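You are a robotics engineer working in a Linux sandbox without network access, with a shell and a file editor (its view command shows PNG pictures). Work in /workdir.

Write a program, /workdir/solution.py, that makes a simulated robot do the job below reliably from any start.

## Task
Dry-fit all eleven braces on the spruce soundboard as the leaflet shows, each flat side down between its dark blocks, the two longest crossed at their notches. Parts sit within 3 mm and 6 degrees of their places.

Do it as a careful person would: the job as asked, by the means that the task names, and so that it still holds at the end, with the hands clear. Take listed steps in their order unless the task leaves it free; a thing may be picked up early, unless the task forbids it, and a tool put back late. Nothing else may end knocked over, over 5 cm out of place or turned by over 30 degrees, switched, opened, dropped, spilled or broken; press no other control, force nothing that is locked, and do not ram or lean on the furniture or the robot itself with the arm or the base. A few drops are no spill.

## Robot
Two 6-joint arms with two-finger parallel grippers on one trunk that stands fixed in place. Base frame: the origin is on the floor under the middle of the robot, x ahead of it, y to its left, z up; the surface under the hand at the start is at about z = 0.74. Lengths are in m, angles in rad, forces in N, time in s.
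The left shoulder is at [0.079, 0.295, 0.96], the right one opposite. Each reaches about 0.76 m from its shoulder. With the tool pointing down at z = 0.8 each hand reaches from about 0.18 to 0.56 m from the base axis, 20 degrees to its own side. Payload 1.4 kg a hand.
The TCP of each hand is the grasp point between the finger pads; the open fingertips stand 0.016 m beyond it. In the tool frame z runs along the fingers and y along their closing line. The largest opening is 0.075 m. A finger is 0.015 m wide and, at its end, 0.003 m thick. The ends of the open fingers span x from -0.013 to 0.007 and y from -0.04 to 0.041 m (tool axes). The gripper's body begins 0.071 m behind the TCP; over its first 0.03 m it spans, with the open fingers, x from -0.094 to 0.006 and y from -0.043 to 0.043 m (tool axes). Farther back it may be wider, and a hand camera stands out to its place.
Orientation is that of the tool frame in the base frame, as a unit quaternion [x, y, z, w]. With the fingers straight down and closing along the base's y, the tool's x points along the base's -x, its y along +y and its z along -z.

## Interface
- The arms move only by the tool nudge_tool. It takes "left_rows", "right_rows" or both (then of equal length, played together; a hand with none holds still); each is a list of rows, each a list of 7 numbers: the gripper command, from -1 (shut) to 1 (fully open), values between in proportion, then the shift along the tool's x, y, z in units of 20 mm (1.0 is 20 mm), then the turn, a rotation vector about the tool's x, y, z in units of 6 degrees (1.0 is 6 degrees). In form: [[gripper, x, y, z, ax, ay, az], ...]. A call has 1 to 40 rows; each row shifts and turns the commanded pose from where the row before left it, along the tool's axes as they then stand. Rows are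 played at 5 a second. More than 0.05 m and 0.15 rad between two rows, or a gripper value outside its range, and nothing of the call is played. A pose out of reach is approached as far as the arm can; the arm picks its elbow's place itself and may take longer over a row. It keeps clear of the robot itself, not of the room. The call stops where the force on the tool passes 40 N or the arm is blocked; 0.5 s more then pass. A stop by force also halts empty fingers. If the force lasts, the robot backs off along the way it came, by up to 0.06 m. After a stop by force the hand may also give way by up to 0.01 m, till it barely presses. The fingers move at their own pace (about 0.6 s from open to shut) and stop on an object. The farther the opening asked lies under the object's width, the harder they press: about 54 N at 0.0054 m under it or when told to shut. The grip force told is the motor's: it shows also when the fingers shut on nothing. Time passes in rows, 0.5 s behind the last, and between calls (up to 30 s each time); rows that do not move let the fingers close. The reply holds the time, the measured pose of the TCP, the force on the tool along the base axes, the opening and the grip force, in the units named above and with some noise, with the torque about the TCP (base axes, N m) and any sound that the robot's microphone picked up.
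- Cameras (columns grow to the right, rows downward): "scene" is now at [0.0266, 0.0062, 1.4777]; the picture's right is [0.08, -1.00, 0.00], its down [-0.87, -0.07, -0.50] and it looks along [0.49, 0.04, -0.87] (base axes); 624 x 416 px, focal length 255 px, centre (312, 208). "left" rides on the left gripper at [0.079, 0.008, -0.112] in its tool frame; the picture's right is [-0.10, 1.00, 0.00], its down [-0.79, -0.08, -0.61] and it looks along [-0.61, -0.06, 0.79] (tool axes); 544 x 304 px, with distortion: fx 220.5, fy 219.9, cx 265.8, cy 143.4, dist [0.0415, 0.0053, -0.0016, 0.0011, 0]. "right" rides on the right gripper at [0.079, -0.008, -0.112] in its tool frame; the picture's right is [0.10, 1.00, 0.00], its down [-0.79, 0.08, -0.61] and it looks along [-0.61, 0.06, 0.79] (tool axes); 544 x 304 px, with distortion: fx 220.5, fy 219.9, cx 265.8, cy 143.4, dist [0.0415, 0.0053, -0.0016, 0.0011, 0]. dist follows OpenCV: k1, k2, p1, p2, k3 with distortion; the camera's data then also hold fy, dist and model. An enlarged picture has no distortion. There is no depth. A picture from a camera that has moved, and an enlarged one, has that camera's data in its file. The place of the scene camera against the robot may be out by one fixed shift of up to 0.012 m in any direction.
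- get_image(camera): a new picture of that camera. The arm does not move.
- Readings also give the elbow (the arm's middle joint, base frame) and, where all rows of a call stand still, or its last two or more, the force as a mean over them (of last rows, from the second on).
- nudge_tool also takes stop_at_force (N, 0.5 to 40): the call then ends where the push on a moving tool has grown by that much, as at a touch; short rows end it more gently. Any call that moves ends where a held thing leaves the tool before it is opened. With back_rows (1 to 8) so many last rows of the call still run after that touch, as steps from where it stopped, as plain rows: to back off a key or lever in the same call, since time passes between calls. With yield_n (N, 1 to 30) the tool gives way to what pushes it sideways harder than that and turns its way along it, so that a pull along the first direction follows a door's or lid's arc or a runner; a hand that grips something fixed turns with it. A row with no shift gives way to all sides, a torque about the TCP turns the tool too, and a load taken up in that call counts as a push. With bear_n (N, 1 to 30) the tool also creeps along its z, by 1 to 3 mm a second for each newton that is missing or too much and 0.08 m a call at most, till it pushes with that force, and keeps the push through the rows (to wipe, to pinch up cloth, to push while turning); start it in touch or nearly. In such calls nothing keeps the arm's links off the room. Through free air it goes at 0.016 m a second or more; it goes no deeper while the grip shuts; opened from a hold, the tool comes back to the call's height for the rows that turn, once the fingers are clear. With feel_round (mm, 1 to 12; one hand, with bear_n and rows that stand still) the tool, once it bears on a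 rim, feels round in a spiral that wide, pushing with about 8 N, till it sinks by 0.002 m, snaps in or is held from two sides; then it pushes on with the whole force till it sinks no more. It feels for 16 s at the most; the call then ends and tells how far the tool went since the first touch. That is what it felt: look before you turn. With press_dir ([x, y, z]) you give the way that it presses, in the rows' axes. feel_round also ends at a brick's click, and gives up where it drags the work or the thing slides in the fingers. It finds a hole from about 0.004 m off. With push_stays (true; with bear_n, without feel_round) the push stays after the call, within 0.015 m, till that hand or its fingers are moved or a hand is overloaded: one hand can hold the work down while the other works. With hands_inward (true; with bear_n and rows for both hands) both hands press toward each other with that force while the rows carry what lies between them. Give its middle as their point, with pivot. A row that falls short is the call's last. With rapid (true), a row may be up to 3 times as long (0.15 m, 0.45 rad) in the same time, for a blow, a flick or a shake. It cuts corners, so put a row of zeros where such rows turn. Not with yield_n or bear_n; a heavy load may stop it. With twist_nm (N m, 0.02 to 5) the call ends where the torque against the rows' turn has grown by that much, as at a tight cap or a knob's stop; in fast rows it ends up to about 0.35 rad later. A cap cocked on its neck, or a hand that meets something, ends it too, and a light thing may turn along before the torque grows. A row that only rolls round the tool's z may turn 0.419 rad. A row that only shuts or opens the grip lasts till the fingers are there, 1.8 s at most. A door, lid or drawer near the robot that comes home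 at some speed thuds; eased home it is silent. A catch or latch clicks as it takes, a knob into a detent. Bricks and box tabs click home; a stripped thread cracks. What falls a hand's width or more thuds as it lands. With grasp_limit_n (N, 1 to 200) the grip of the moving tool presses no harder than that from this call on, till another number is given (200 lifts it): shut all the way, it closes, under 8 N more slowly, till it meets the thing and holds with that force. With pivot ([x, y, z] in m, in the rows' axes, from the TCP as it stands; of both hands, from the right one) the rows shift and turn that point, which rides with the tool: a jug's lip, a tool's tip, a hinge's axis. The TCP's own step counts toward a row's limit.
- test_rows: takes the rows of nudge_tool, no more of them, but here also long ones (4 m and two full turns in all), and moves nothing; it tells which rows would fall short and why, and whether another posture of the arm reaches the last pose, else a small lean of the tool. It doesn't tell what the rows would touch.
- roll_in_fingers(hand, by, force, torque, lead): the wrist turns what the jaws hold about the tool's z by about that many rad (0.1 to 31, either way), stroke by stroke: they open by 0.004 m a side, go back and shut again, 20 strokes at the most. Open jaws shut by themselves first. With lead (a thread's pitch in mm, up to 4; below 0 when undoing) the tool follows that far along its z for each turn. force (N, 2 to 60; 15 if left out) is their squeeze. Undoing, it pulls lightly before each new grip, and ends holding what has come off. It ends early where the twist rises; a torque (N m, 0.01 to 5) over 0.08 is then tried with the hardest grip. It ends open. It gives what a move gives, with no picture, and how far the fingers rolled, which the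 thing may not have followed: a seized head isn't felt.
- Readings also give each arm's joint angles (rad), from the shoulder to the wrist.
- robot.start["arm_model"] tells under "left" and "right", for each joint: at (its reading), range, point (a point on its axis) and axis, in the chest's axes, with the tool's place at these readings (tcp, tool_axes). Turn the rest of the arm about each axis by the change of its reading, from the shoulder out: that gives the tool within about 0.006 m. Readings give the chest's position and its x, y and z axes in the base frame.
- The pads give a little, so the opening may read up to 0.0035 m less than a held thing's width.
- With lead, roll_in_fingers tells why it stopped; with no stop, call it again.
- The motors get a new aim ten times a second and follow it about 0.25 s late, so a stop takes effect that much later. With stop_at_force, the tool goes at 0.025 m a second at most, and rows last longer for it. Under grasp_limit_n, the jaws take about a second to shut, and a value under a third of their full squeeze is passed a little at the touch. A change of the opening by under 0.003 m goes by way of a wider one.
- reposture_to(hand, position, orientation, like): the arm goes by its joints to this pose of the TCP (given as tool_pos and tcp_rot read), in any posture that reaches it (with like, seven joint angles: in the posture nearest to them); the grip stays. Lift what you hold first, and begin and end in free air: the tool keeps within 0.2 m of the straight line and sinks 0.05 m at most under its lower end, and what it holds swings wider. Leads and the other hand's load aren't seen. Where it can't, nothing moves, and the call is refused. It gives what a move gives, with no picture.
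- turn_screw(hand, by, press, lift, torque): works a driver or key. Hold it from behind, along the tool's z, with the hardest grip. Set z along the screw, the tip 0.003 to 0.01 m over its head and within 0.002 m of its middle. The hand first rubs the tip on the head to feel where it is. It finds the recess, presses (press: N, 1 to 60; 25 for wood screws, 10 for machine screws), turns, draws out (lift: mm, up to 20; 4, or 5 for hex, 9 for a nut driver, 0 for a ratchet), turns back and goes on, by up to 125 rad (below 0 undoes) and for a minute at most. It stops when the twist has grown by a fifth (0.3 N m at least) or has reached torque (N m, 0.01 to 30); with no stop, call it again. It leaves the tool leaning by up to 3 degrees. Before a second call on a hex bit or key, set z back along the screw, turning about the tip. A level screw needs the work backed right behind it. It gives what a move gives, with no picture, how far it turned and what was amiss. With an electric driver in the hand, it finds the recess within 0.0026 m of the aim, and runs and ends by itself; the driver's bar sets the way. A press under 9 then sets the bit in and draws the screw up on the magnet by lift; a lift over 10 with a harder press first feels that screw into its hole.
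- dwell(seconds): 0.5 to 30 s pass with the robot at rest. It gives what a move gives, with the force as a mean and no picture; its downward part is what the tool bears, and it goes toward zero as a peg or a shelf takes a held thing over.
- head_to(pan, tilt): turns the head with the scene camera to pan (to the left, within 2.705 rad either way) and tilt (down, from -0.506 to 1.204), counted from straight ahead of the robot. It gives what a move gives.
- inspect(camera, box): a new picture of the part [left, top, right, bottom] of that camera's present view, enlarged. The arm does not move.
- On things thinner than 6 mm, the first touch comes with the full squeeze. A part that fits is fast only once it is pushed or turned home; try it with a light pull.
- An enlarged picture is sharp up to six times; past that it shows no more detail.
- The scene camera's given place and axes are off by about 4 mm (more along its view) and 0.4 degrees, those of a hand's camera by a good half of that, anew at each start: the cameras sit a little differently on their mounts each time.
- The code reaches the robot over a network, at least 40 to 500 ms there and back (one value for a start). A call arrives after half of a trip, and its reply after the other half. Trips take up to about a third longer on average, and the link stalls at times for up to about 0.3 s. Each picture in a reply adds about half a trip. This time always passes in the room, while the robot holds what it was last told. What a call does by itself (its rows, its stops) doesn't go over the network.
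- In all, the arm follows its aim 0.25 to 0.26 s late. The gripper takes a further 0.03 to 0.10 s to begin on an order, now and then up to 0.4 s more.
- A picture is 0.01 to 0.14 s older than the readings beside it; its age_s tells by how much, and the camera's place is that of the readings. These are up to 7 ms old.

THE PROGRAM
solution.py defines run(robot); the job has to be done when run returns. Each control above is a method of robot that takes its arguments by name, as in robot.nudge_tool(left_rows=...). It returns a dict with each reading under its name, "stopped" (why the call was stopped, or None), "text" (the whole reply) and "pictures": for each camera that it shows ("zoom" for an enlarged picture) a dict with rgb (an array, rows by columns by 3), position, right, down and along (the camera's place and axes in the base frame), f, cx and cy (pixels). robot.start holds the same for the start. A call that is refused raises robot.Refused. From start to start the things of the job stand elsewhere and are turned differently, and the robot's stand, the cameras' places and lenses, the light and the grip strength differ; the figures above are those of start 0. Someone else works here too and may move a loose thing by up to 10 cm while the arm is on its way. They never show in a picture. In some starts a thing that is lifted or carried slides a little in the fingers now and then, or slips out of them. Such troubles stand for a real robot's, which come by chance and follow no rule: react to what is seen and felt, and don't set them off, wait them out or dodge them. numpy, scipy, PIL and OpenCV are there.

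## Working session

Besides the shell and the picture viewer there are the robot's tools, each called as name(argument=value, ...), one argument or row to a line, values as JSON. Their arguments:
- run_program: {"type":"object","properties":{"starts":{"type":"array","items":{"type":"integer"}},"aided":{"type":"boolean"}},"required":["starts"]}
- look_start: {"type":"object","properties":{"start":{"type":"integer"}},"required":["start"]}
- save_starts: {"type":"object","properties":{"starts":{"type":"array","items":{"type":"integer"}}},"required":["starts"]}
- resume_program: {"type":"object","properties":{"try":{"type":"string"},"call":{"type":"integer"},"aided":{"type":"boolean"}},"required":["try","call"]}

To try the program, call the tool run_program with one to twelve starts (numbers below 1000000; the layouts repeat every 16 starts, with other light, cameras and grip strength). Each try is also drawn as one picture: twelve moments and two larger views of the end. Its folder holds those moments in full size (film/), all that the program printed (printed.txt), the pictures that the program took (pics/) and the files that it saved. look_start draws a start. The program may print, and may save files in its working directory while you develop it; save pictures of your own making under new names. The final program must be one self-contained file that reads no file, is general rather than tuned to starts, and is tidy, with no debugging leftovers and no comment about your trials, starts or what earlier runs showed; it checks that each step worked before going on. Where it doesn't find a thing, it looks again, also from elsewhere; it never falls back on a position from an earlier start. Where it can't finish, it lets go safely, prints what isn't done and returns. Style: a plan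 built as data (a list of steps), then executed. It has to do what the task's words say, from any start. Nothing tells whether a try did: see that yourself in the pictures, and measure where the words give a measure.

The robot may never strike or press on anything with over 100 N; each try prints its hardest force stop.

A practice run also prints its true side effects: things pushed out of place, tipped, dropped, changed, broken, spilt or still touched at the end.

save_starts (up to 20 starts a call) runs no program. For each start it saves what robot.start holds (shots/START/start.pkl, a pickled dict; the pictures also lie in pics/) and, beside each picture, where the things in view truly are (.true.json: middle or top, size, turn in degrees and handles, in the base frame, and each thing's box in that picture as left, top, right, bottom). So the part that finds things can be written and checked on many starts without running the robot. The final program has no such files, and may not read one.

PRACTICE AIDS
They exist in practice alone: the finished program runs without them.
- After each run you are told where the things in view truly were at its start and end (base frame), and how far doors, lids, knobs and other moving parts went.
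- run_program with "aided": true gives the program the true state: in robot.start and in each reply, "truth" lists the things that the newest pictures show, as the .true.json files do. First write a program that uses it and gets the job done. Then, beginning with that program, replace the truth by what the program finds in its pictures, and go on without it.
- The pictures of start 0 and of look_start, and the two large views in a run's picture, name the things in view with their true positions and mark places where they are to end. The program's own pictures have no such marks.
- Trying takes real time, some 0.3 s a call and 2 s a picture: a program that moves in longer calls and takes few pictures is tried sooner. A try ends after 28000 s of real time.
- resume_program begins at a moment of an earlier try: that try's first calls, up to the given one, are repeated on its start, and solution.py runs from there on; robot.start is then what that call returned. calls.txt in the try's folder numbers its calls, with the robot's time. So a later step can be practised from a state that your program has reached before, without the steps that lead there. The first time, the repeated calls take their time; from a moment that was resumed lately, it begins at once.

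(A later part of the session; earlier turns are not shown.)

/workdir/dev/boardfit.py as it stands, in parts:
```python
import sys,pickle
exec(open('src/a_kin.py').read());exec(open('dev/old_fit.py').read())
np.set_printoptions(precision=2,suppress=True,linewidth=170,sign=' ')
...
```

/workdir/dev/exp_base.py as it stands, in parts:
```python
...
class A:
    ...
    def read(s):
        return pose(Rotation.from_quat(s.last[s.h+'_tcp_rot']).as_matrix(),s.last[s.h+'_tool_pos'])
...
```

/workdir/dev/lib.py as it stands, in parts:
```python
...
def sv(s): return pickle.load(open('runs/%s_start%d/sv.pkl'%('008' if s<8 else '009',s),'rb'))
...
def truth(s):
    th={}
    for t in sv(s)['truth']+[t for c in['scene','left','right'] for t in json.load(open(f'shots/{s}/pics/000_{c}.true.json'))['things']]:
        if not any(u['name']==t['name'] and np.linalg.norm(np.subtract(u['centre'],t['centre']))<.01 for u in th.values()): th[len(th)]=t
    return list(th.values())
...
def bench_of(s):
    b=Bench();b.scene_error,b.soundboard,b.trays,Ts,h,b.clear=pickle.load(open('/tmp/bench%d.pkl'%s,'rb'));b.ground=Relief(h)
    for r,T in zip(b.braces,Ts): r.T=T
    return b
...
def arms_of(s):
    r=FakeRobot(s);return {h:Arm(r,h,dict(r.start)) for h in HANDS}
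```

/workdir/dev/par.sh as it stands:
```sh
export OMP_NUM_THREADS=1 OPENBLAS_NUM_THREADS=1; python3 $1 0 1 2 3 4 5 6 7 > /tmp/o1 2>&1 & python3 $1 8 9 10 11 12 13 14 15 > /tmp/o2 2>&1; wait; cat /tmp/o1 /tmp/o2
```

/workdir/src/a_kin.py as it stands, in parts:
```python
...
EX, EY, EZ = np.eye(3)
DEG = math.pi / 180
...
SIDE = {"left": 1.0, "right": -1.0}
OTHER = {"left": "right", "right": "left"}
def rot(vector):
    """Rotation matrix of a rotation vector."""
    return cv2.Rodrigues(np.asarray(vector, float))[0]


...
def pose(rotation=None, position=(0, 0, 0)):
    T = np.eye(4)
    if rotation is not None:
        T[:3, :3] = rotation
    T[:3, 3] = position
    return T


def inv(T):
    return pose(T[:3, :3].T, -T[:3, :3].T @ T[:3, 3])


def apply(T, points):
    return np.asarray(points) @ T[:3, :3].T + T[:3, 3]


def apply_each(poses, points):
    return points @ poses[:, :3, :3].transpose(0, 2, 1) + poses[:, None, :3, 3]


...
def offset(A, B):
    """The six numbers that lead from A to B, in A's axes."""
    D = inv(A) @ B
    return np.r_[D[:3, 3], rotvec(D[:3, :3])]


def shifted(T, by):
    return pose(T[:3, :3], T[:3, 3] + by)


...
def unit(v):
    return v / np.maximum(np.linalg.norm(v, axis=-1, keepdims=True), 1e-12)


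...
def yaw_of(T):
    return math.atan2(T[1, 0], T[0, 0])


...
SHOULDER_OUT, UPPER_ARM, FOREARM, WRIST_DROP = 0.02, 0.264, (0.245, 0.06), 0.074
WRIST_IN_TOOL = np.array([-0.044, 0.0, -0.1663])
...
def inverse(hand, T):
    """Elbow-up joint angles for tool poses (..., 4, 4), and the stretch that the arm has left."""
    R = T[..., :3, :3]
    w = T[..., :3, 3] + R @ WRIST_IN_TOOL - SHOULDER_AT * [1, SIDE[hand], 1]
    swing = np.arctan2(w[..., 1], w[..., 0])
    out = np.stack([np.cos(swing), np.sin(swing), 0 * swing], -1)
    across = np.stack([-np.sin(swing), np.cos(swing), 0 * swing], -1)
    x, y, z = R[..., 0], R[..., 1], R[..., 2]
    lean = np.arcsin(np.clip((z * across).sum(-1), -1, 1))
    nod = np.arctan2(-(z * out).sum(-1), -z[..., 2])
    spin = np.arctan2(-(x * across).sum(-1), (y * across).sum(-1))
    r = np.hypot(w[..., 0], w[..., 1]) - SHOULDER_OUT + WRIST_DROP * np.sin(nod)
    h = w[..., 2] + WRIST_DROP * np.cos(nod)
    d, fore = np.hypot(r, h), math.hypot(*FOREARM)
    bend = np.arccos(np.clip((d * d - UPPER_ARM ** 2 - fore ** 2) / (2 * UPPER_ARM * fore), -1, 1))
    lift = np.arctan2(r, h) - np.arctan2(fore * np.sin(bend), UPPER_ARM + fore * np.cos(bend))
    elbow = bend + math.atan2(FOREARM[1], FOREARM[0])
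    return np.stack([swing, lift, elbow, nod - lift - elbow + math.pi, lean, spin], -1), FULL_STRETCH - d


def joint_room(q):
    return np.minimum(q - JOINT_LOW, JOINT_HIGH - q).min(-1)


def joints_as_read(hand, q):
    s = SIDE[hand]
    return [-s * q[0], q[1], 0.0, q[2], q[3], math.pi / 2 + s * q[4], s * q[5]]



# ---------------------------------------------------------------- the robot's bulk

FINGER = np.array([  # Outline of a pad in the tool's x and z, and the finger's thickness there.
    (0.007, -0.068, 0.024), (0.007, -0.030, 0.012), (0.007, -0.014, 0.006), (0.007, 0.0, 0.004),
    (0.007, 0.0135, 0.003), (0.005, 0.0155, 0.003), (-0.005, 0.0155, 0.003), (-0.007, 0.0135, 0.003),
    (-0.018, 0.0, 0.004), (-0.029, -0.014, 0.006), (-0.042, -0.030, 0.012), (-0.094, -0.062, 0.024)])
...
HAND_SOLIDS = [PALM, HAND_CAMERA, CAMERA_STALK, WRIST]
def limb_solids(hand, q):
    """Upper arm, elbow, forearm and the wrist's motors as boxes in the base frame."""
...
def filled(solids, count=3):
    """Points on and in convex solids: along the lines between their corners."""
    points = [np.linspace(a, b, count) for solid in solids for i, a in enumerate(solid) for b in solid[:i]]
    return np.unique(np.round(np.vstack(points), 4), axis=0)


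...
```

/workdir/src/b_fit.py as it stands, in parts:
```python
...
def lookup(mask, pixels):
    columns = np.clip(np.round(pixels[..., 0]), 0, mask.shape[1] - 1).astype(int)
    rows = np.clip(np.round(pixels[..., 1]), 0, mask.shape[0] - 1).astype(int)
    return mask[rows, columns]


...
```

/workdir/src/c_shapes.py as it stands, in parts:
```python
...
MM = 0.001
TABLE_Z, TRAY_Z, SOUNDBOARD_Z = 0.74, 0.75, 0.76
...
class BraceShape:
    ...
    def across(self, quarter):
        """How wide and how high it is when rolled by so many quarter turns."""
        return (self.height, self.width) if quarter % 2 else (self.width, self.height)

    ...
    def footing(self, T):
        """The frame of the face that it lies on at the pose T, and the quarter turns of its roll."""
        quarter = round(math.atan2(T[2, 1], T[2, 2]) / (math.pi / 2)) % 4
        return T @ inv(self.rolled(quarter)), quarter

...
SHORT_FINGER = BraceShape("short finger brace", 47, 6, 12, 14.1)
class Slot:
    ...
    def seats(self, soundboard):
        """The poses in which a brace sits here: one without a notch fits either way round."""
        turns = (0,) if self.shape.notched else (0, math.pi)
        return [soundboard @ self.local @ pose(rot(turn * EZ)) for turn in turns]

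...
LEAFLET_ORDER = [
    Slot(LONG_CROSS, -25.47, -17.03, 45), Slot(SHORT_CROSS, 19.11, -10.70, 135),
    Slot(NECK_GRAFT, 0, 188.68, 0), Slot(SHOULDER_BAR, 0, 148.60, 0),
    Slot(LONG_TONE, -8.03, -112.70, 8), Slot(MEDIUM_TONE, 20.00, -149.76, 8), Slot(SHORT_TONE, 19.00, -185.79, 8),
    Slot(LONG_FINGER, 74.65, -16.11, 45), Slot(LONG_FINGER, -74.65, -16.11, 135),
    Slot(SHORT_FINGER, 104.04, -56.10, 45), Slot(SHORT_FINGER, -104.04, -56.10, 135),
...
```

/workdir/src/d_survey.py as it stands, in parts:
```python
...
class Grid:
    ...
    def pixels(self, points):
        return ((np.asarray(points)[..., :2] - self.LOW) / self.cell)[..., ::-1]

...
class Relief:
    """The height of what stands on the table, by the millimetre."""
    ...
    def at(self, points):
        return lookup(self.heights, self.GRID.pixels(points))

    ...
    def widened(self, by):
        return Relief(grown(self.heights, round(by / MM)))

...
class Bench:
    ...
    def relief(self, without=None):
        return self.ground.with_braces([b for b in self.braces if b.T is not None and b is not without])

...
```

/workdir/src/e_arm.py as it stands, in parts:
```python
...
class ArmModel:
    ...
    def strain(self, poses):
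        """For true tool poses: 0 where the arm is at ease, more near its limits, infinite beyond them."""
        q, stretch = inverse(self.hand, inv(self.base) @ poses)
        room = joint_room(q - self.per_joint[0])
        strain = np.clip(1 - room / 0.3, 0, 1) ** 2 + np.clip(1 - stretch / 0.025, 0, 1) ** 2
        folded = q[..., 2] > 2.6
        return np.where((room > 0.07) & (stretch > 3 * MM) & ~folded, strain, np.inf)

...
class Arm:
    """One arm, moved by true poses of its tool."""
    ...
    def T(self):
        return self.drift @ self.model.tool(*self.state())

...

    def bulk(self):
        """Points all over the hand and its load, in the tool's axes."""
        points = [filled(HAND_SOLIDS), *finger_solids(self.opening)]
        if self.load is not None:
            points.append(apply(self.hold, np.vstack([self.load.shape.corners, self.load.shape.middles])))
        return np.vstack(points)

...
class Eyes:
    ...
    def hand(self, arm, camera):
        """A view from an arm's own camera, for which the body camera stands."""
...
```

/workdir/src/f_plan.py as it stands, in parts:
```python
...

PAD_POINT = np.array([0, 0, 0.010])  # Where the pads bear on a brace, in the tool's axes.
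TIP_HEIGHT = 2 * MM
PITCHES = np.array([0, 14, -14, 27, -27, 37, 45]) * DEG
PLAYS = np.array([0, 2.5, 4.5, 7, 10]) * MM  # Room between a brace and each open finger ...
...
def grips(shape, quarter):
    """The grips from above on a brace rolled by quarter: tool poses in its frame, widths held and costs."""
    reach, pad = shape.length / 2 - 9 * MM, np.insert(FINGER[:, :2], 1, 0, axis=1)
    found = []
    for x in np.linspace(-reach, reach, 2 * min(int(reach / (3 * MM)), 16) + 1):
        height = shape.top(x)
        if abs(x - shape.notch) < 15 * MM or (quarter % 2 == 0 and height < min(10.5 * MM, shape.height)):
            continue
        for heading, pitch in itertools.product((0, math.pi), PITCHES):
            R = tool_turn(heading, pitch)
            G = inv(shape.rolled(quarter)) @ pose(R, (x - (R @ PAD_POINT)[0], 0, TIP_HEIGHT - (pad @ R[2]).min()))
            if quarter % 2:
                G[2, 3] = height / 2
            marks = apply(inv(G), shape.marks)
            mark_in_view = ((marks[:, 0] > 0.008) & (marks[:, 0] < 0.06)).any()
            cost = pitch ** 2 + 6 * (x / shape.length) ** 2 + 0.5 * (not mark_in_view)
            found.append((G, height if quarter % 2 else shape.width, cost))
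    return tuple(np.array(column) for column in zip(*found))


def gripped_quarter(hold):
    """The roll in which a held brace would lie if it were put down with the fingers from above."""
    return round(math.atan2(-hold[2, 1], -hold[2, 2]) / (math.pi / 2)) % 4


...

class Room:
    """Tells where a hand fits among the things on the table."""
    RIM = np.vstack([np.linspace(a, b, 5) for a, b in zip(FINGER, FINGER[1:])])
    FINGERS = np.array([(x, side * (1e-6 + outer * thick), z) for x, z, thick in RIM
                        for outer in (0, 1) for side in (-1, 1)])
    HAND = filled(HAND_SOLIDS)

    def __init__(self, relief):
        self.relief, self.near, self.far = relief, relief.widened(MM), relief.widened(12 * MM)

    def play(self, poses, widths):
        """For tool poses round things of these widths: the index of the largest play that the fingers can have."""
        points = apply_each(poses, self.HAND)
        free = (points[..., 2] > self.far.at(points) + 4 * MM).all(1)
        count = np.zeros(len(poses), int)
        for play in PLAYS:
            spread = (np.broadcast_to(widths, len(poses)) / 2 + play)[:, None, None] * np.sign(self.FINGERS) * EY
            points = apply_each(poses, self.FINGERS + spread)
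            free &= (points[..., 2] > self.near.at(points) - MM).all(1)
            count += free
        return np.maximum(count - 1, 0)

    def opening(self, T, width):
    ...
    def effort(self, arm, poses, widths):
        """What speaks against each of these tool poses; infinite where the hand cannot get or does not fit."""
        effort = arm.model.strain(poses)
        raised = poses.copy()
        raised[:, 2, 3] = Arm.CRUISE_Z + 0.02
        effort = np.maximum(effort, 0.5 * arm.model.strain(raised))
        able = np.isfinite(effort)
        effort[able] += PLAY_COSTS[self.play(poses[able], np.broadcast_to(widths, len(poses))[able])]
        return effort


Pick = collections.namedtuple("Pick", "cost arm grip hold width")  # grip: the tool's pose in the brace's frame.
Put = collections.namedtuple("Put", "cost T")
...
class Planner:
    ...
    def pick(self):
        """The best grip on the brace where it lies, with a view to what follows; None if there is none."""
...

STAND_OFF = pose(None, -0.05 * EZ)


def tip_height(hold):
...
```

```bash
cd /workdir && cat > dev/t10.py <<'E'
exec(open('dev/lib.py').read())
b=bench_of(5);arms=arms_of(5);br=b.braces[6];T=br.T;print(T[:3,3]*1e3,yaw_of(T)/DEG,[t for t in truth(5) if 'short tone' in t['name']])
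a=arms['left'];G,w,c=grips(br.shape,0);R=Room(b.relief(br));low=np.array([0,0,.003])
for roll in np.array([36,-36,48,-48,54,-54,60,-60])*DEG:
    P=T@pose(rot(roll * EX), low + abs(roll) * 7 * MM * T[2, :3]) @ pose(None, -low) @ G
    q,st=inverse('left',inv(a.model.base)@P);ok=joint_room(q)>.07;i=np.argsort(-np.where(ok,st,-9))[:30:6];pl=R.play(P,w)
    print(round(roll/DEG),['%.0f/%.0f:%.0f p%d low%.0f'%(apply(G[j],PAD_POINT)[0]*1e3,math.asin(-G[j][0,2]*np.sign(G[j][0,0]))/DEG,st[j]*1e3,pl[j],apply(P[j],Room.HAND)[:,2].min()*1e3) for j in i if ok[j]])
b=bench_of(3);arms=arms_of(3);a=arms['right']
for k in range(9): b.braces[k].T=LEAFLET_ORDER[k].seats(b.soundboard)[0]
R=Room(b.relief(b.braces[9]));PITCHES=np.array([41,45,49])*DEG;G,w,c=grips(SHORT_FINGER,0);P=LEAFLET_ORDER[9].seats(b.soundboard)[0]@G
q,st=inverse('right',inv(a.model.base)@P);pl=R.play(P,w)
for j in np.flatnonzero((st>-.01)&(joint_room(q)>0)):
    X=apply(P[j],R.HAND);print('%.0f/%.0f:%.0f p%d'%(apply(G[j],PAD_POINT)[0]*1e3,math.asin(-G[j][0,2]*np.sign(G[j][0,0]))/DEG,st[j]*1e3,pl[j]),(X[:,2]-R.far.at(X)).min()*1e3,(X[:,2]-R.near.at(X)).min()*1e3,X[:,2].min(),q[j])
cv2.imwrite('dev/a.png',cv2.resize(sv(5)['mosaic']['rgb'][...,::-1],None,fx=.6,fy=.6,interpolation=cv2.INTER_AREA))
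E
python3 dev/t10.py
```

```text
[ 776.12  446.97  739.77] -77.14789616196057 [{'name': 'short tone bar', 'centre': [0.766, 0.442, 0.746], 'size': [0.106, 0.007, 0.013], 'yaw': -77.0, 'tilt': 0, 'foot_top_z': [0.74, 0.753]}]
36 ['-3/14:-35 p2 low776', '-13/14:-35 p2 low776', '-19/14:-35 p2 low777', '-13/14:-35 p2 low777', '-25/14:-35 p2 low776']
-36 []
48 ['-6/14:3 p2 low760', '3/14:3 p2 low760', '6/14:3 p2 low760', '-9/14:2 p2 low761', '-28/14:2 p2 low760']
-48 []
54 ['-9/14:17 p2 low752', '-19/14:17 p2 low752', '-13/14:17 p2 low752', '-6/14:17 p2 low752', '13/14:17 p2 low752']
-54 []
60 ['-13/14:28 p0 low743', '-16/14:28 p0 low744', '-9/14:28 p0 low744', '-3/14:27 p0 low744', '-35/14:27 p0 low744']
-60 []
-14/41:-0 p0 22.728638857267836 23.728579614098912 0.7967306544479356 [ 0.4   1.53  0.24  0.71  0.25  0.29]
-14/45:14 p0 12.395231617680412 13.395172374511377 0.7863972472083481 [ 0.39  1.31  0.71  0.38  0.28  0.28]
-14/49:28 p0 2.1402732424562476 3.1402139992873224 0.776142288833124 [ 0.38  1.24  0.9   0.19  0.3   0.26]
-11/41:-4 p0 22.728632078688694 23.441086397688938 0.7967306476693564 [ 0.4   1.53  0.24  0.71  0.25  0.29]
-11/45:11 p0 12.395224839101271 13.395165595932234 0.786397240429769 [ 0.39  1.34  0.65  0.41  0.27  0.28]
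-11/49:25 p0 2.140266463877105 3.14020722070818 0.7761422820545448 [ 0.39  1.26  0.86  0.21  0.3   0.26]
-7/41:-7 p0 22.728625300109663 26.253626427511723 0.7967306408907774 [ 0.4   1.53  0.24  0.71  0.25  0.29]
-7/45:8 p0 12.39521806052213 13.395158817353092 0.7863972336511899 [ 0.4   1.38  0.58  0.44  0.27  0.28]
-7/49:21 p0 2.1402596852979627 2.852714004298207 0.7761422752759657 [ 0.39  1.28  0.82  0.24  0.3   0.26]
-4/45:4 p4 12.395211281943098 15.021521832791485 0.7863972268726108 [ 0.4   1.42  0.5   0.49  0.27  0.27]
-4/49:18 p0 2.1402529067188203 3.859949370859095 0.7761422684973865 [ 0.39  1.31  0.77  0.26  0.29  0.26]
0/45:1 p4 12.395204503363955 15.021515054212342 0.7863972200940317 [ 0.4   1.49  0.36  0.56  0.27  0.27]
0/49:15 p0 2.140246128139789 3.8599425922800634 0.7761422617188075 [ 0.39  1.33  0.72  0.29  0.29  0.26]
4/45:-2 p4 12.395197724784811 14.73402183780237 0.7863972133154525 [ 0.4   1.55  0.24  0.62  0.27  0.27]
4/49:11 p0 2.1402393495606464 3.859935813700921 0.7761422549402284 [ 0.4   1.36  0.66  0.31  0.29  0.26]
7/45:-6 p4 12.39519094620567 12.39519756424523 0.7863972065368734 [ 0.4   1.55  0.24  0.62  0.27  0.27]
7/49:8 p0 2.140232570981504 2.140239189021065 0.7761422481616492 [ 0.4   1.39  0.59  0.35  0.29  0.25]
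11/45:-9 p0 12.395184167626528 12.395190785666088 0.7863971997582943 [ 0.41  1.55  0.24  0.62  0.27  0.27]
11/49:5 p0 2.1402257924023615 2.1402324104419224 0.7761422413830701 [ 0.4   1.43  0.51  0.39  0.29  0.25]
14/49:1 p0 2.140225631862891 2.140225631862891 0.776142234604491 [ 0.4   1.5   0.39  0.45  0.29  0.25]
```

View /workdir/dev/a.png

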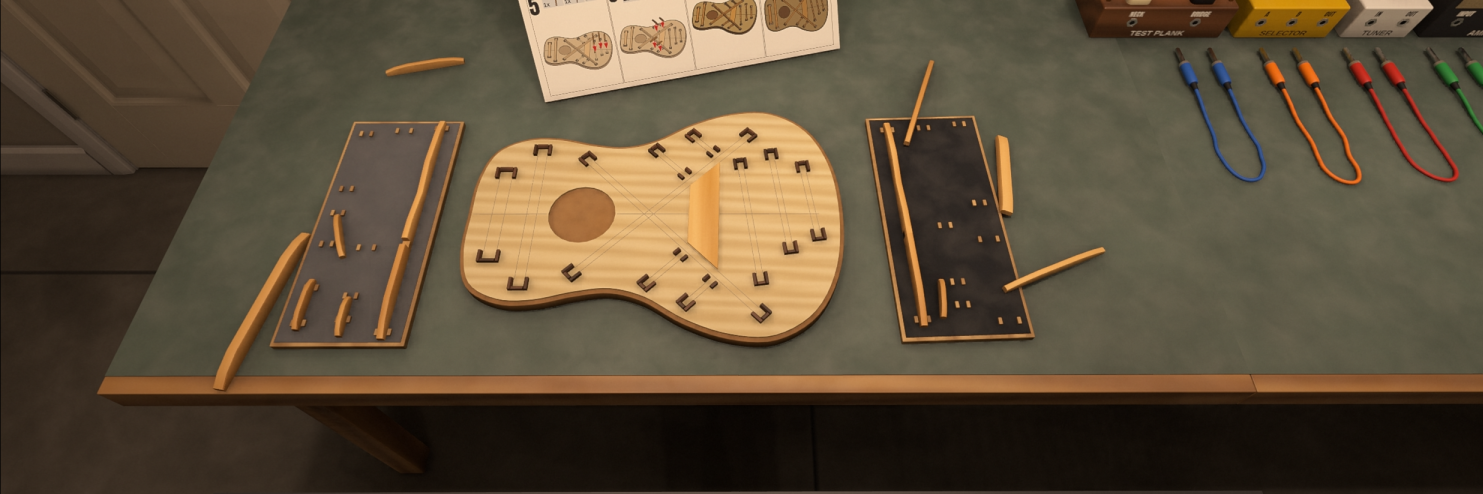

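```bash
cd /workdir && python3 - <<'E'
p='src/f_plan.py';s=open(p).read()
s=s.replace("PITCHES = np.array([0, 14, -14, 27, -27, 37, 45]) * DEG","""STAND_OFF = pose(None, -0.05 * EZ)
PITCHES = np.array([0, 14, -14, 27, -27, 37, 44, 48]) * DEG
ROLLS = np.array([12, -12, 24, -24, 36, -36, 46, -46, 53, -53]) * DEG""")
s=s.replace("reach, pad = shape.length / 2 - 9 * MM, np.insert(FINGER[:, :2], 1, 0, axis=1)\n    found = []","reach, found = shape.length / 2 - 9 * MM, []").replace("(pad @ R[2])","(PAD @ R[2])")
s=s.replace("PAD_POINT = np.array","PAD = np.insert(FINGER[:, :2], 1, 0, axis=1)\nPAD_POINT = np.array")
s=s.replace("""        raised = poses.copy()
        raised[:, 2, 3] = Arm.CRUISE_Z + 0.02
        effort = np.maximum(effort, 0.5 * arm.model.strain(raised))
""","")
s=s.replace('''class Room:''','''def carrying(shape, poses, hold):
    """The tool poses that bring a held brace to resting poses, or just above if the fingertips stand out below it."""
    tips = apply(shape.rolled(gripped_quarter(hold)) @ inv(hold), PAD)[:, 2].min()
    return pose(None, max(-tips, 0) * EZ) @ np.asarray(poses) @ inv(hold)


def best_of_each_turn(poses, costs, span=1.0):
    """Among grips with a finite cost, the cheapest one for each orientation and each span (m) along the brace."""
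    best = {}
    for i in np.argsort(costs):
        if np.isfinite(costs[i]):
            best.setdefault((*np.round(poses[i][:3, :3], 2).ravel(), round(poses[i][0, 3] / span)), i)
    return list(best.values())


def cheapest(options):
    return min((option for option in options if option), key=lambda option: option.cost, default=None)


class Room:''')
s=s[:s.index('Pick = collections')]+'''Step = collections.namedtuple("Step", "action details")  # A method of Workshop, and its arguments.
Option = collections.namedtuple("Option", "cost steps")
Pick = collections.namedtuple("Pick", "cost arm grip hold width")  # grip: the tool's pose in the brace's frame.


class Planner:
    """Chooses the steps that bring one brace into its slot or nearer to it; without a slot, out of the way."""
    REGRIP_COST, HAND_OVER_COST, DETOUR_COST = 1.5, 3.0, 9.0
    SHELL = np.vstack([filled(HAND_SOLIDS, 5), Room.FINGERS + 8 * MM * EY * np.sign(Room.FINGERS)])

    def __init__(self, arms, bench, brace, slot, random):
        self.arms, self.bench, self.brace, self.shape, self.random = arms, bench, brace, brace.shape, random
        self.room = Room(bench.relief(without=brace))
        self.seats = [] if slot is None else slot.seats(bench.soundboard)

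    def from_table(self):
        """The best way on from where the brace lies, or None."""
        upright = self.shape.footing(self.brace.T)[1] == 0
        picks = self.picks(self.brace.T) or (self.picks(self.brace.T, ROLLS) if upright else [])

        def after(pick, option):
            return option and Option(pick.cost + option.cost, [Step("pick_up", (self.brace, pick))] + option.steps)

        best = cheapest(after(pick, self.into_slot(pick.arm, pick.hold)) for pick in picks)
        for arm in self.arms.values():
            own = [pick for pick in picks if pick.arm is arm]
            span = self.shape.length / 4
            for i in best_of_each_turn([inv(pick.hold) for pick in own], [pick.cost for pick in own], span):
                limit = best.cost - own[i].cost if best else np.inf
                best = cheapest([best, after(own[i], self.from_hand(arm, own[i].hold, limit))])
        return best or self.drag()

    def from_hand(self, arm, hold, limit=np.inf):
        """The best way on with the brace held so, or None. Ways that cost more than limit may be left out."""
        best = self.into_slot(arm, hold)
        for way, least in ((self.onto_spot, self.REGRIP_COST), (self.into_other_hand, self.HAND_OVER_COST)):
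            if least < min(limit, best.cost if best else np.inf):
                best = cheapest([best, way(arm, hold)])
        return best

    def picks(self, T, rolls=(0,)):
        """The ways to grip the brace at the pose T, best first. A rolled tool reaches farther across a brace."""
        G, widths, costs = grips(self.shape, self.shape.footing(T)[1])
        found = []
        for arm, roll in itertools.product(self.arms.values(), rolls):
            rolled = pose(rot(roll * EX), abs(math.sin(roll)) * (self.shape.width / 2 + 4 * MM) * EZ) @ G
            totals = costs + self.room.effort(arm, T @ rolled, widths) + 4 * abs(roll)
            found += [Pick(totals[i], arm, rolled[i], inv(G[i]), widths[i]) for i in np.flatnonzero(totals < np.inf)]
        return sorted(found, key=lambda pick: pick.cost)

    def into_slot(self, arm, hold):
        if not self.seats or gripped_quarter(hold):
            return None
        efforts = self.room.effort(arm, carrying(self.shape, self.seats, hold), self.shape.width)
        if efforts.min() == np.inf:
            return None
        return Option(efforts.min(), [Step("insert", (arm, self.seats[efforts.argmin()]))])

    @functools.cached_property
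    def free_spots(self):
        """Level places with room round them, as footing frames, and what speaks against going on from each."""
        xs, ys, yaws = np.arange(0.2, 0.66, 0.015), np.arange(-0.5, 0.5, 0.02), np.arange(0, 360, 15) * DEG
        spots = np.repeat([pose(rot(yaw * EZ)) for yaw in yaws], len(xs) * len(ys), 0)
        spots[:, :2, 3] = np.tile(list(itertools.product(xs, ys)), (len(yaws), 1))
        spots[:, 2, 3] = self.room.relief.at(spots[:, :3, 3])
        margin = self.shape.width / 2 + 12 * MM
        highest = self.room.relief.widened(margin)
        lowest = Relief(-self.room.relief.heights * self.bench.clear).widened(margin)
        for count in (3, int(self.shape.length / (10 * MM)) + 2):
            along = apply_each(spots, np.linspace(*self.shape.ends, count))
            spots = spots[highest.at(along).max(1) + lowest.at(along).max(1) < MM]
        spots = spots[spots[:, 2, 3] < SOUNDBOARD_Z - MM]
        remote = np.linalg.norm(spots[:, :2, 3] - (0.33, 0), axis=1)
        onward = self.DETOUR_COST + 10 * remote if self.seats else np.zeros(len(spots))
        G, widths, costs = grips(self.shape, 0)
        for arm, seat in itertools.product(self.arms.values(), self.seats):
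            totals = costs + self.room.effort(arm, seat @ G, widths)
            for i in best_of_each_turn(G, totals, span=0.1):
                onward = np.minimum(onward, totals[i] + 3 * arm.model.strain(spots @ G[i]))
        return spots, onward + remote

    def onto_spot(self, arm, hold):
        """Puts the brace down where it can be gripped anew."""
        spots, onward = self.free_spots
        quarter = gripped_quarter(hold)
        lying = spots @ self.shape.rolled(quarter)
        poses = carrying(self.shape, lying, hold)
        best = np.argsort(onward + 2 * arm.model.strain(poses))[:60]
        totals = onward[best] + 2 * self.room.effort(arm, poses[best], self.shape.across(quarter)[0])
        if not np.isfinite(totals).any():
            return None
        cost = totals.min() + self.REGRIP_COST + self.DETOUR_COST * min(quarter, 4 - quarter)
        return Option(cost, [Step("put_down", (arm, lying[best[totals.argmin()]]))])

    def into_other_hand(self, giver, hold):
        """Hands the brace over in the air. The new grip is from its top or, if that is too far round, its side."""
        taker = self.arms[OTHER[giver.hand]]
        G, widths, costs = grips(self.shape, 1 if gripped_quarter(hold) == 2 else 0)
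        tips, giving = self.SHELL[:, 2] > -0.015, cKDTree(apply(inv(hold), self.SHELL))
        gaps = np.minimum(giving.query(apply_each(G, self.SHELL), distance_upper_bound=0.03)[0], 0.03)
        spare = np.minimum(gaps[:, tips].min(1) - 5 * MM, gaps[:, ~tips].min(1) - 16 * MM)
        costs = np.where(spare > 0, costs + 1.4 - 100 * spare, np.inf)
        if self.seats and gripped_quarter(hold) != 2:
            efforts = [self.room.effort(taker, seat @ G, widths) for seat in self.seats]
            ranks = costs + np.minimum(np.min(efforts, 0), 2 * self.REGRIP_COST)
        else:
            ranks = costs
        options = []
        for i in best_of_each_turn(G, ranks)[:6]:
            cost, T = self.meeting_place(giver, inv(hold), taker, G[i])
            then = cost < np.inf and (self.into_slot(taker, inv(G[i])) or self.onto_spot(taker, inv(G[i])))
            if then:
                step = Step("hand_over", (giver, T, Pick(0, taker, G[i], inv(G[i]), widths[i])))
                options.append(Option(self.HAND_OVER_COST + costs[i] + cost + then.cost, [step] + then.steps))
        return cheapest(options)

    def meeting_place(self, giver, giving, taker, taking):
        """The cost of the best pose in the air for a brace that two hands grip so, and that pose."""
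        up = -unit((giving[:3, 2] + taking[:3, 2]) * [0, 1, 1])
        level = pose(np.array([EX, np.cross(up, EX), up])) @ pose(None, -(giving[:3, 3] + taking[:3, 3]) / 2)
        frames = np.tile(np.eye(4), (1500, 1, 1))
        angles = self.random.uniform(-1, 1, (len(frames), 2)) * (0.3, math.pi)
        frames[:, :3, :3] = Rotation.from_euler("xz", angles).as_matrix()
        frames[:, :3, 3] = self.random.uniform((0.28, -0.3, 0.82), (0.6, 0.3, 0.82), (len(frames), 3))
        totals = angles[:, 0] ** 2 + 3 * np.linalg.norm(frames[:, :2, 3] - self.bench.soundboard[:2, 3], axis=1) + 0.8
        parts = [(giver, frames @ level @ giving), (taker, frames @ level @ taking)]
        for arm, poses in parts:
            totals += arm.model.strain(poses) + arm.model.strain(poses @ STAND_OFF)
            totals -= 2 * SIDE[arm.hand] * apply_each(poses, WRIST_IN_TOOL[None])[:, 0, 1]
        for i in np.argsort(totals)[:min(8, np.isfinite(totals).sum())]:
            one, other = (arm.limbs_at(poses[i]) for arm, poses in parts)
            if cKDTree(one).query(other)[0].min() > 0.05 and all(self.room.play(p[[i]], 0.03) for _, p in parts):
                return totals[i], frames[i] @ level
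        return np.inf, None

    def drag(self):
        """Where no grip fits, the shut fingers draw the brace along the table to where one does."""
        T, options = self.brace.T, []
        lowest = self.shape.footing(T)[0][2, 3]
        for angle, far in itertools.product(np.arange(0, 360, 30) * DEG, (0.02, 0.05)):
            shift = far * rot((yaw_of(T) + angle) * EZ) @ EX
            swept = apply(T, self.shape.edges[::5, 0]) + np.linspace(0.15, 1, 7)[:, None, None] * shift
            picks = self.room.relief.at(swept).max() < lowest + 2 * MM and self.picks(shifted(T, shift))
            if not picks or not lookup(self.bench.clear, Relief.GRID.pixels(T[:3, 3] + 1.5 * shift)):
                continue
            top = np.r_[apply(T, self.shape.middle)[:2], apply(T, self.shape.corners)[:, 2].max()]
            turns = self.random.uniform((-math.pi, -0.4, -0.9), (math.pi, 0.8, 0.9), (600, 3))
            poses = np.array([pose(R, top - R @ FINGERTIP) for R in itertools.starmap(tool_turn, turns)])
            for arm in self.arms.values():
                totals = np.square(turns[:, 1:]).sum(1) + arm.model.strain(poses)
                totals += arm.model.strain(pose(None, shift) @ poses) + np.where(self.room.fits(poses, 0), 0, np.inf)
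                if totals.min() < np.inf:
                    step = Step("drag", (self.brace, arm, inv(T) @ poses[totals.argmin()], shift))
                    options.append(Option(totals.min() + picks[0].cost + 20 * far, [step]))
        return cheapest(options)
'''
s=s.replace('''    def play(self, poses, widths):
        """For tool poses round things of these widths: the index of the largest play that the fingers can have."""
        points = apply_each(poses, self.HAND)
        free = (points[..., 2] > self.far.at(points) + 4 * MM).all(1)
        count = np.zeros(len(poses), int)
        for play in PLAYS:
            spread = (np.broadcast_to(widths, len(poses)) / 2 + play)[:, None, None] * np.sign(self.FINGERS) * EY
            points = apply_each(poses, self.FINGERS + spread)
            free &= (points[..., 2] > self.near.at(points) - MM).all(1)
            count += free
        return np.maximum(count - 1, 0)
''','''    def fingers_fit(self, poses, gaps):
        points = apply_each(poses, self.FINGERS + np.reshape(gaps, (-1, 1, 1)) / 2 * np.sign(self.FINGERS) * EY)
        return (points[..., 2] > self.near.at(points) - MM).all(1)

    def fits(self, poses, gaps):
        points = apply_each(poses, self.HAND)
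        return (points[..., 2] > self.far.at(points) + 4 * MM).all(1) & self.fingers_fit(poses, gaps)

    def play(self, poses, widths):
        """For tool poses round things of these widths: the index of the largest play that the fingers can have."""
        wider = [self.fingers_fit(poses, widths + 2 * play) for play in PLAYS[1:]]
        return np.cumprod(wider, 0).sum(0) * self.fits(poses, widths)
''')
s=s.replace("TIP_HEIGHT = 2 * MM","FINGERTIP = PAD[:, 2].max() * EZ\nTIP_HEIGHT = 2 * MM")
open(p,'w').write(s)

p='src/a_kin.py';s=open(p).read()
s=s.replace("""    bend = np.arccos(np.clip((d * d - UPPER_ARM ** 2 - fore ** 2) / (2 * UPPER_ARM * fore), -1, 1))""","""    bend = np.arccos(np.clip((d * d - UPPER_ARM ** 2 - fore ** 2) / (2 * UPPER_ARM * fore), -1, 0.99))""")
s=s.replace("math.pi / 2 + s * q[4], s * q[5]]\n\n\n\n","math.pi / 2 + s * q[4], s * q[5]]\n\n\n")
open(p,'w').write(s)

p='src/e_arm.py';s=open(p).read()
s=s.replace('''    def bulk(self):''','''    def limbs_at(self, T):
        """Points all over the arm, without its hand, when the tool has the pose T."""
        return apply(self.model.base, filled(limb_solids(self.hand, inverse(self.hand, inv(self.model.base) @ T)[0])))

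    def bulk(self):''')
open(p,'w').write(s)
E
cat > dev/t9.py <<'E'
exec(open('dev/lib.py').read())
def d(p): 
    G=inv(p.hold);return '%s%+.0f/%.0f%s'%(p.arm.hand[0].upper(),apply(G,PAD_POINT)[0]*1e3,math.asin(-G[0,2]*np.sign(G[0,0]))/DEG+1e-6,'' if np.allclose(G,p.grip) else ' roll%.0f'%(np.linalg.norm(offset(G,p.grip)[3:])/DEG))
for s in map(int,sys.argv[1:]):
    b=bench_of(s);arms=arms_of(s);out=[];t0=time.time();rng=np.random.default_rng(0)
    for k,(slot,br) in enumerate(zip(LEAFLET_ORDER,b.braces)):
        o='%d:'%k
        for n in range(4):
            opt=Planner(arms,b,br,slot,rng).from_table()
            if not opt: o+='NONE';break
            for st in opt.steps:
                if st.action=='pick_up': o+=d(st.details[1])
                if st.action=='hand_over': o+='=HO(%.2f,%.2f)='%tuple(st.details[1][:2,3])+d(st.details[2])
                if st.action=='put_down': br.T=st.details[1];o+='>'
                if st.action=='drag': br.T=shifted(br.T,st.details[3]);o+='DRAG>'
            if opt.cost>3: o+='(%.1f)'%opt.cost
            if st.action=='insert': break
        br.T=slot.seats(b.soundboard)[0];out.append(o)
    print(s,'%.0fs'%(time.time()-t0),' '.join(out))
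E
sh dev/par.sh dev/t9.py
```

```text
0 2s 0:L+0/0 1:R+42/0 2:R-3/0>L+3/0 3:L-39/0 4:R-29/0 5:R+12/37 6:L-9/37 7:L+0/0 8:L+0/0 9:R+0/14 10:L+0/0
1 6s 0:L+0/0 1:L+85/48 2:R-3/0>L+3/0 3:L-39/0 4:R-29/0 5:R-16/0 6:L-13/14=HO(0.47,0.07)=R+28/37(4.4) 7:L-0/-14 8:L+0/0 9:R+0/27 10:L+0/0
2 3s 0:L+18/0 1:R+0/0 2:R-7/37 3:L-83/14>(4.9)L-39/0 4:R+28/0 5:R-12/27 6:L+0/14>R+0/0 7:L+0/0>R+3/14 8:L+0/14 9:L+0/0>R+0/27 10:R+0/0
3 13s 0:L+0/44=HO(0.57,0.10)=R-100/27(4.9) 1:R-119/37=HO(0.48,0.02)=L+85/48(6.8) 2:R-3/14>L+3/14 3:L-33/37 4:R-29/14 5:R-12/27 6:L+0/0>R+0/27 7:L+0/14>R+9/44 8:L+0/14 9:L-0/-14>R+4/48 10:R+0/0
4 3s 0:L+0/0 1:R+9/0 2:R-3/0>L+3/0 3:L-39/0 4:R-29/0 5:R-12/27 6:L+0/0>R+0/0 7:L+0/0>R+0/27 8:L+0/0 9:L+4/-14>R+0/27 10:R+0/0
5 2s 0:L-9/0 1:L+119/48 2:R+0/27>L+3/0 3:L-39/0 4:R-19/44 5:R-16/14 6:L+0/14 roll53>(7.5)R-0/14 7:L-3/44 8:L+6/0 9:R+7/44 10:L+7/14
6 3s 0:L+0/0 1:L+68/48 2:R-3/14>L+3/0 3:L-39/14 4:R-29/0 5:R-20/0 6:L+0/37 roll12 7:L-0/-14 8:L+0/0 9:L+0/0>R-0/37 10:R+0/0
7 5s 0:L+0/0 1:L+110/48 2:R+3/0>L-3/0 3:L-39/0 4:R-29/0 5:R-16/14 6:L-22/48 roll24(3.3) 7:L+0/0>R-0/37 8:L-19/27=HO(0.49,0.07)=R+13/-14(4.7) 9:L+0/0>R+0/37 10:R+0/0
8 4s 0:L-9/0 1:R-0/37 2:R-3/0>L+3/0 3:L-39/0 4:R-76/14=HO(0.42,0.02)=L+10/48(5.6) 5:R-12/27 6:L-13/14>R-0/14 7:L+0/0>R+6/27 8:L-3/14 9:R-4/27 10:L+7/14
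9 2s 0:L+0/0 1:R+0/0 2:R-7/27 3:L-39/0 4:R-29/14 5:R-16/14 6:L+0/0>R+0/0 7:L+0/0>R-0/14 8:L+0/0 9:L+0/0>R-0/14 10:R+0/0
10 7s 0:L+0/0 1:R+0/27>(4.1)L-25/14 2:R-3/14>L+3/0 3:L-39/0 4:R-29/0 5:R-16/0 6:L-6/48 roll12 7:L+0/-27 8:L+0/0 9:R+0/14>R-4/27 10:L+0/0
11 9s 0:L+100/14=HO(0.51,-0.09)=R-100/14(4.8) 1:R+42/14 2:R-3/37 3:L-39/14 4:R-24/27 roll24 5:R-8/37 6:L+0/0>R+3/0 7:L+0/0>R+0/27 8:L+0/27 9:R+0/27 10:L+0/27
12 16s 0:L+0/44=HO(0.50,-0.00)=R-100/27(4.8) 1:R+9/14 2:R-36/14>L+3/0 3:L-61/14=HO(0.39,0.01)=R+45/27(5.0) 4:R-29/14 5:R-39/14=HO(0.45,0.00)=L+12/27>(5.8)R-16/0 6:L+0/0>R+3/0 7:L+0/0>R+0/27 8:L+0/14 9:L+0/0>R+4/27 10:R+0/0
13 2s 0:L+0/0 1:R-0/14 2:R-3/0>L+3/0 3:L-39/0 4:R-29/14 5:R-16/0 6:L+9/27>R+0/0 7:L+0/0>R+0/27 8:L+0/0 9:L+0/14>R+0/27 10:R+0/0
14 2s 0:L+0/0 1:L+85/37 2:R-3/14>L+3/0 3:L-39/0 4:R-29/0 5:R-16/14 6:L+0/37 7:L+0/0 8:L+0/0 9:L+0/0>R-0/37 10:R-4/14
15 3s 0:L+0/0 1:R+0/0 2:R-3/0>L+3/0 3:L-39/0 4:R-29/0 5:R-16/0 6:L+0/0>R+0/0 7:L+6/-14 8:L+0/0 9:R+4/14 10:L+0/0
```

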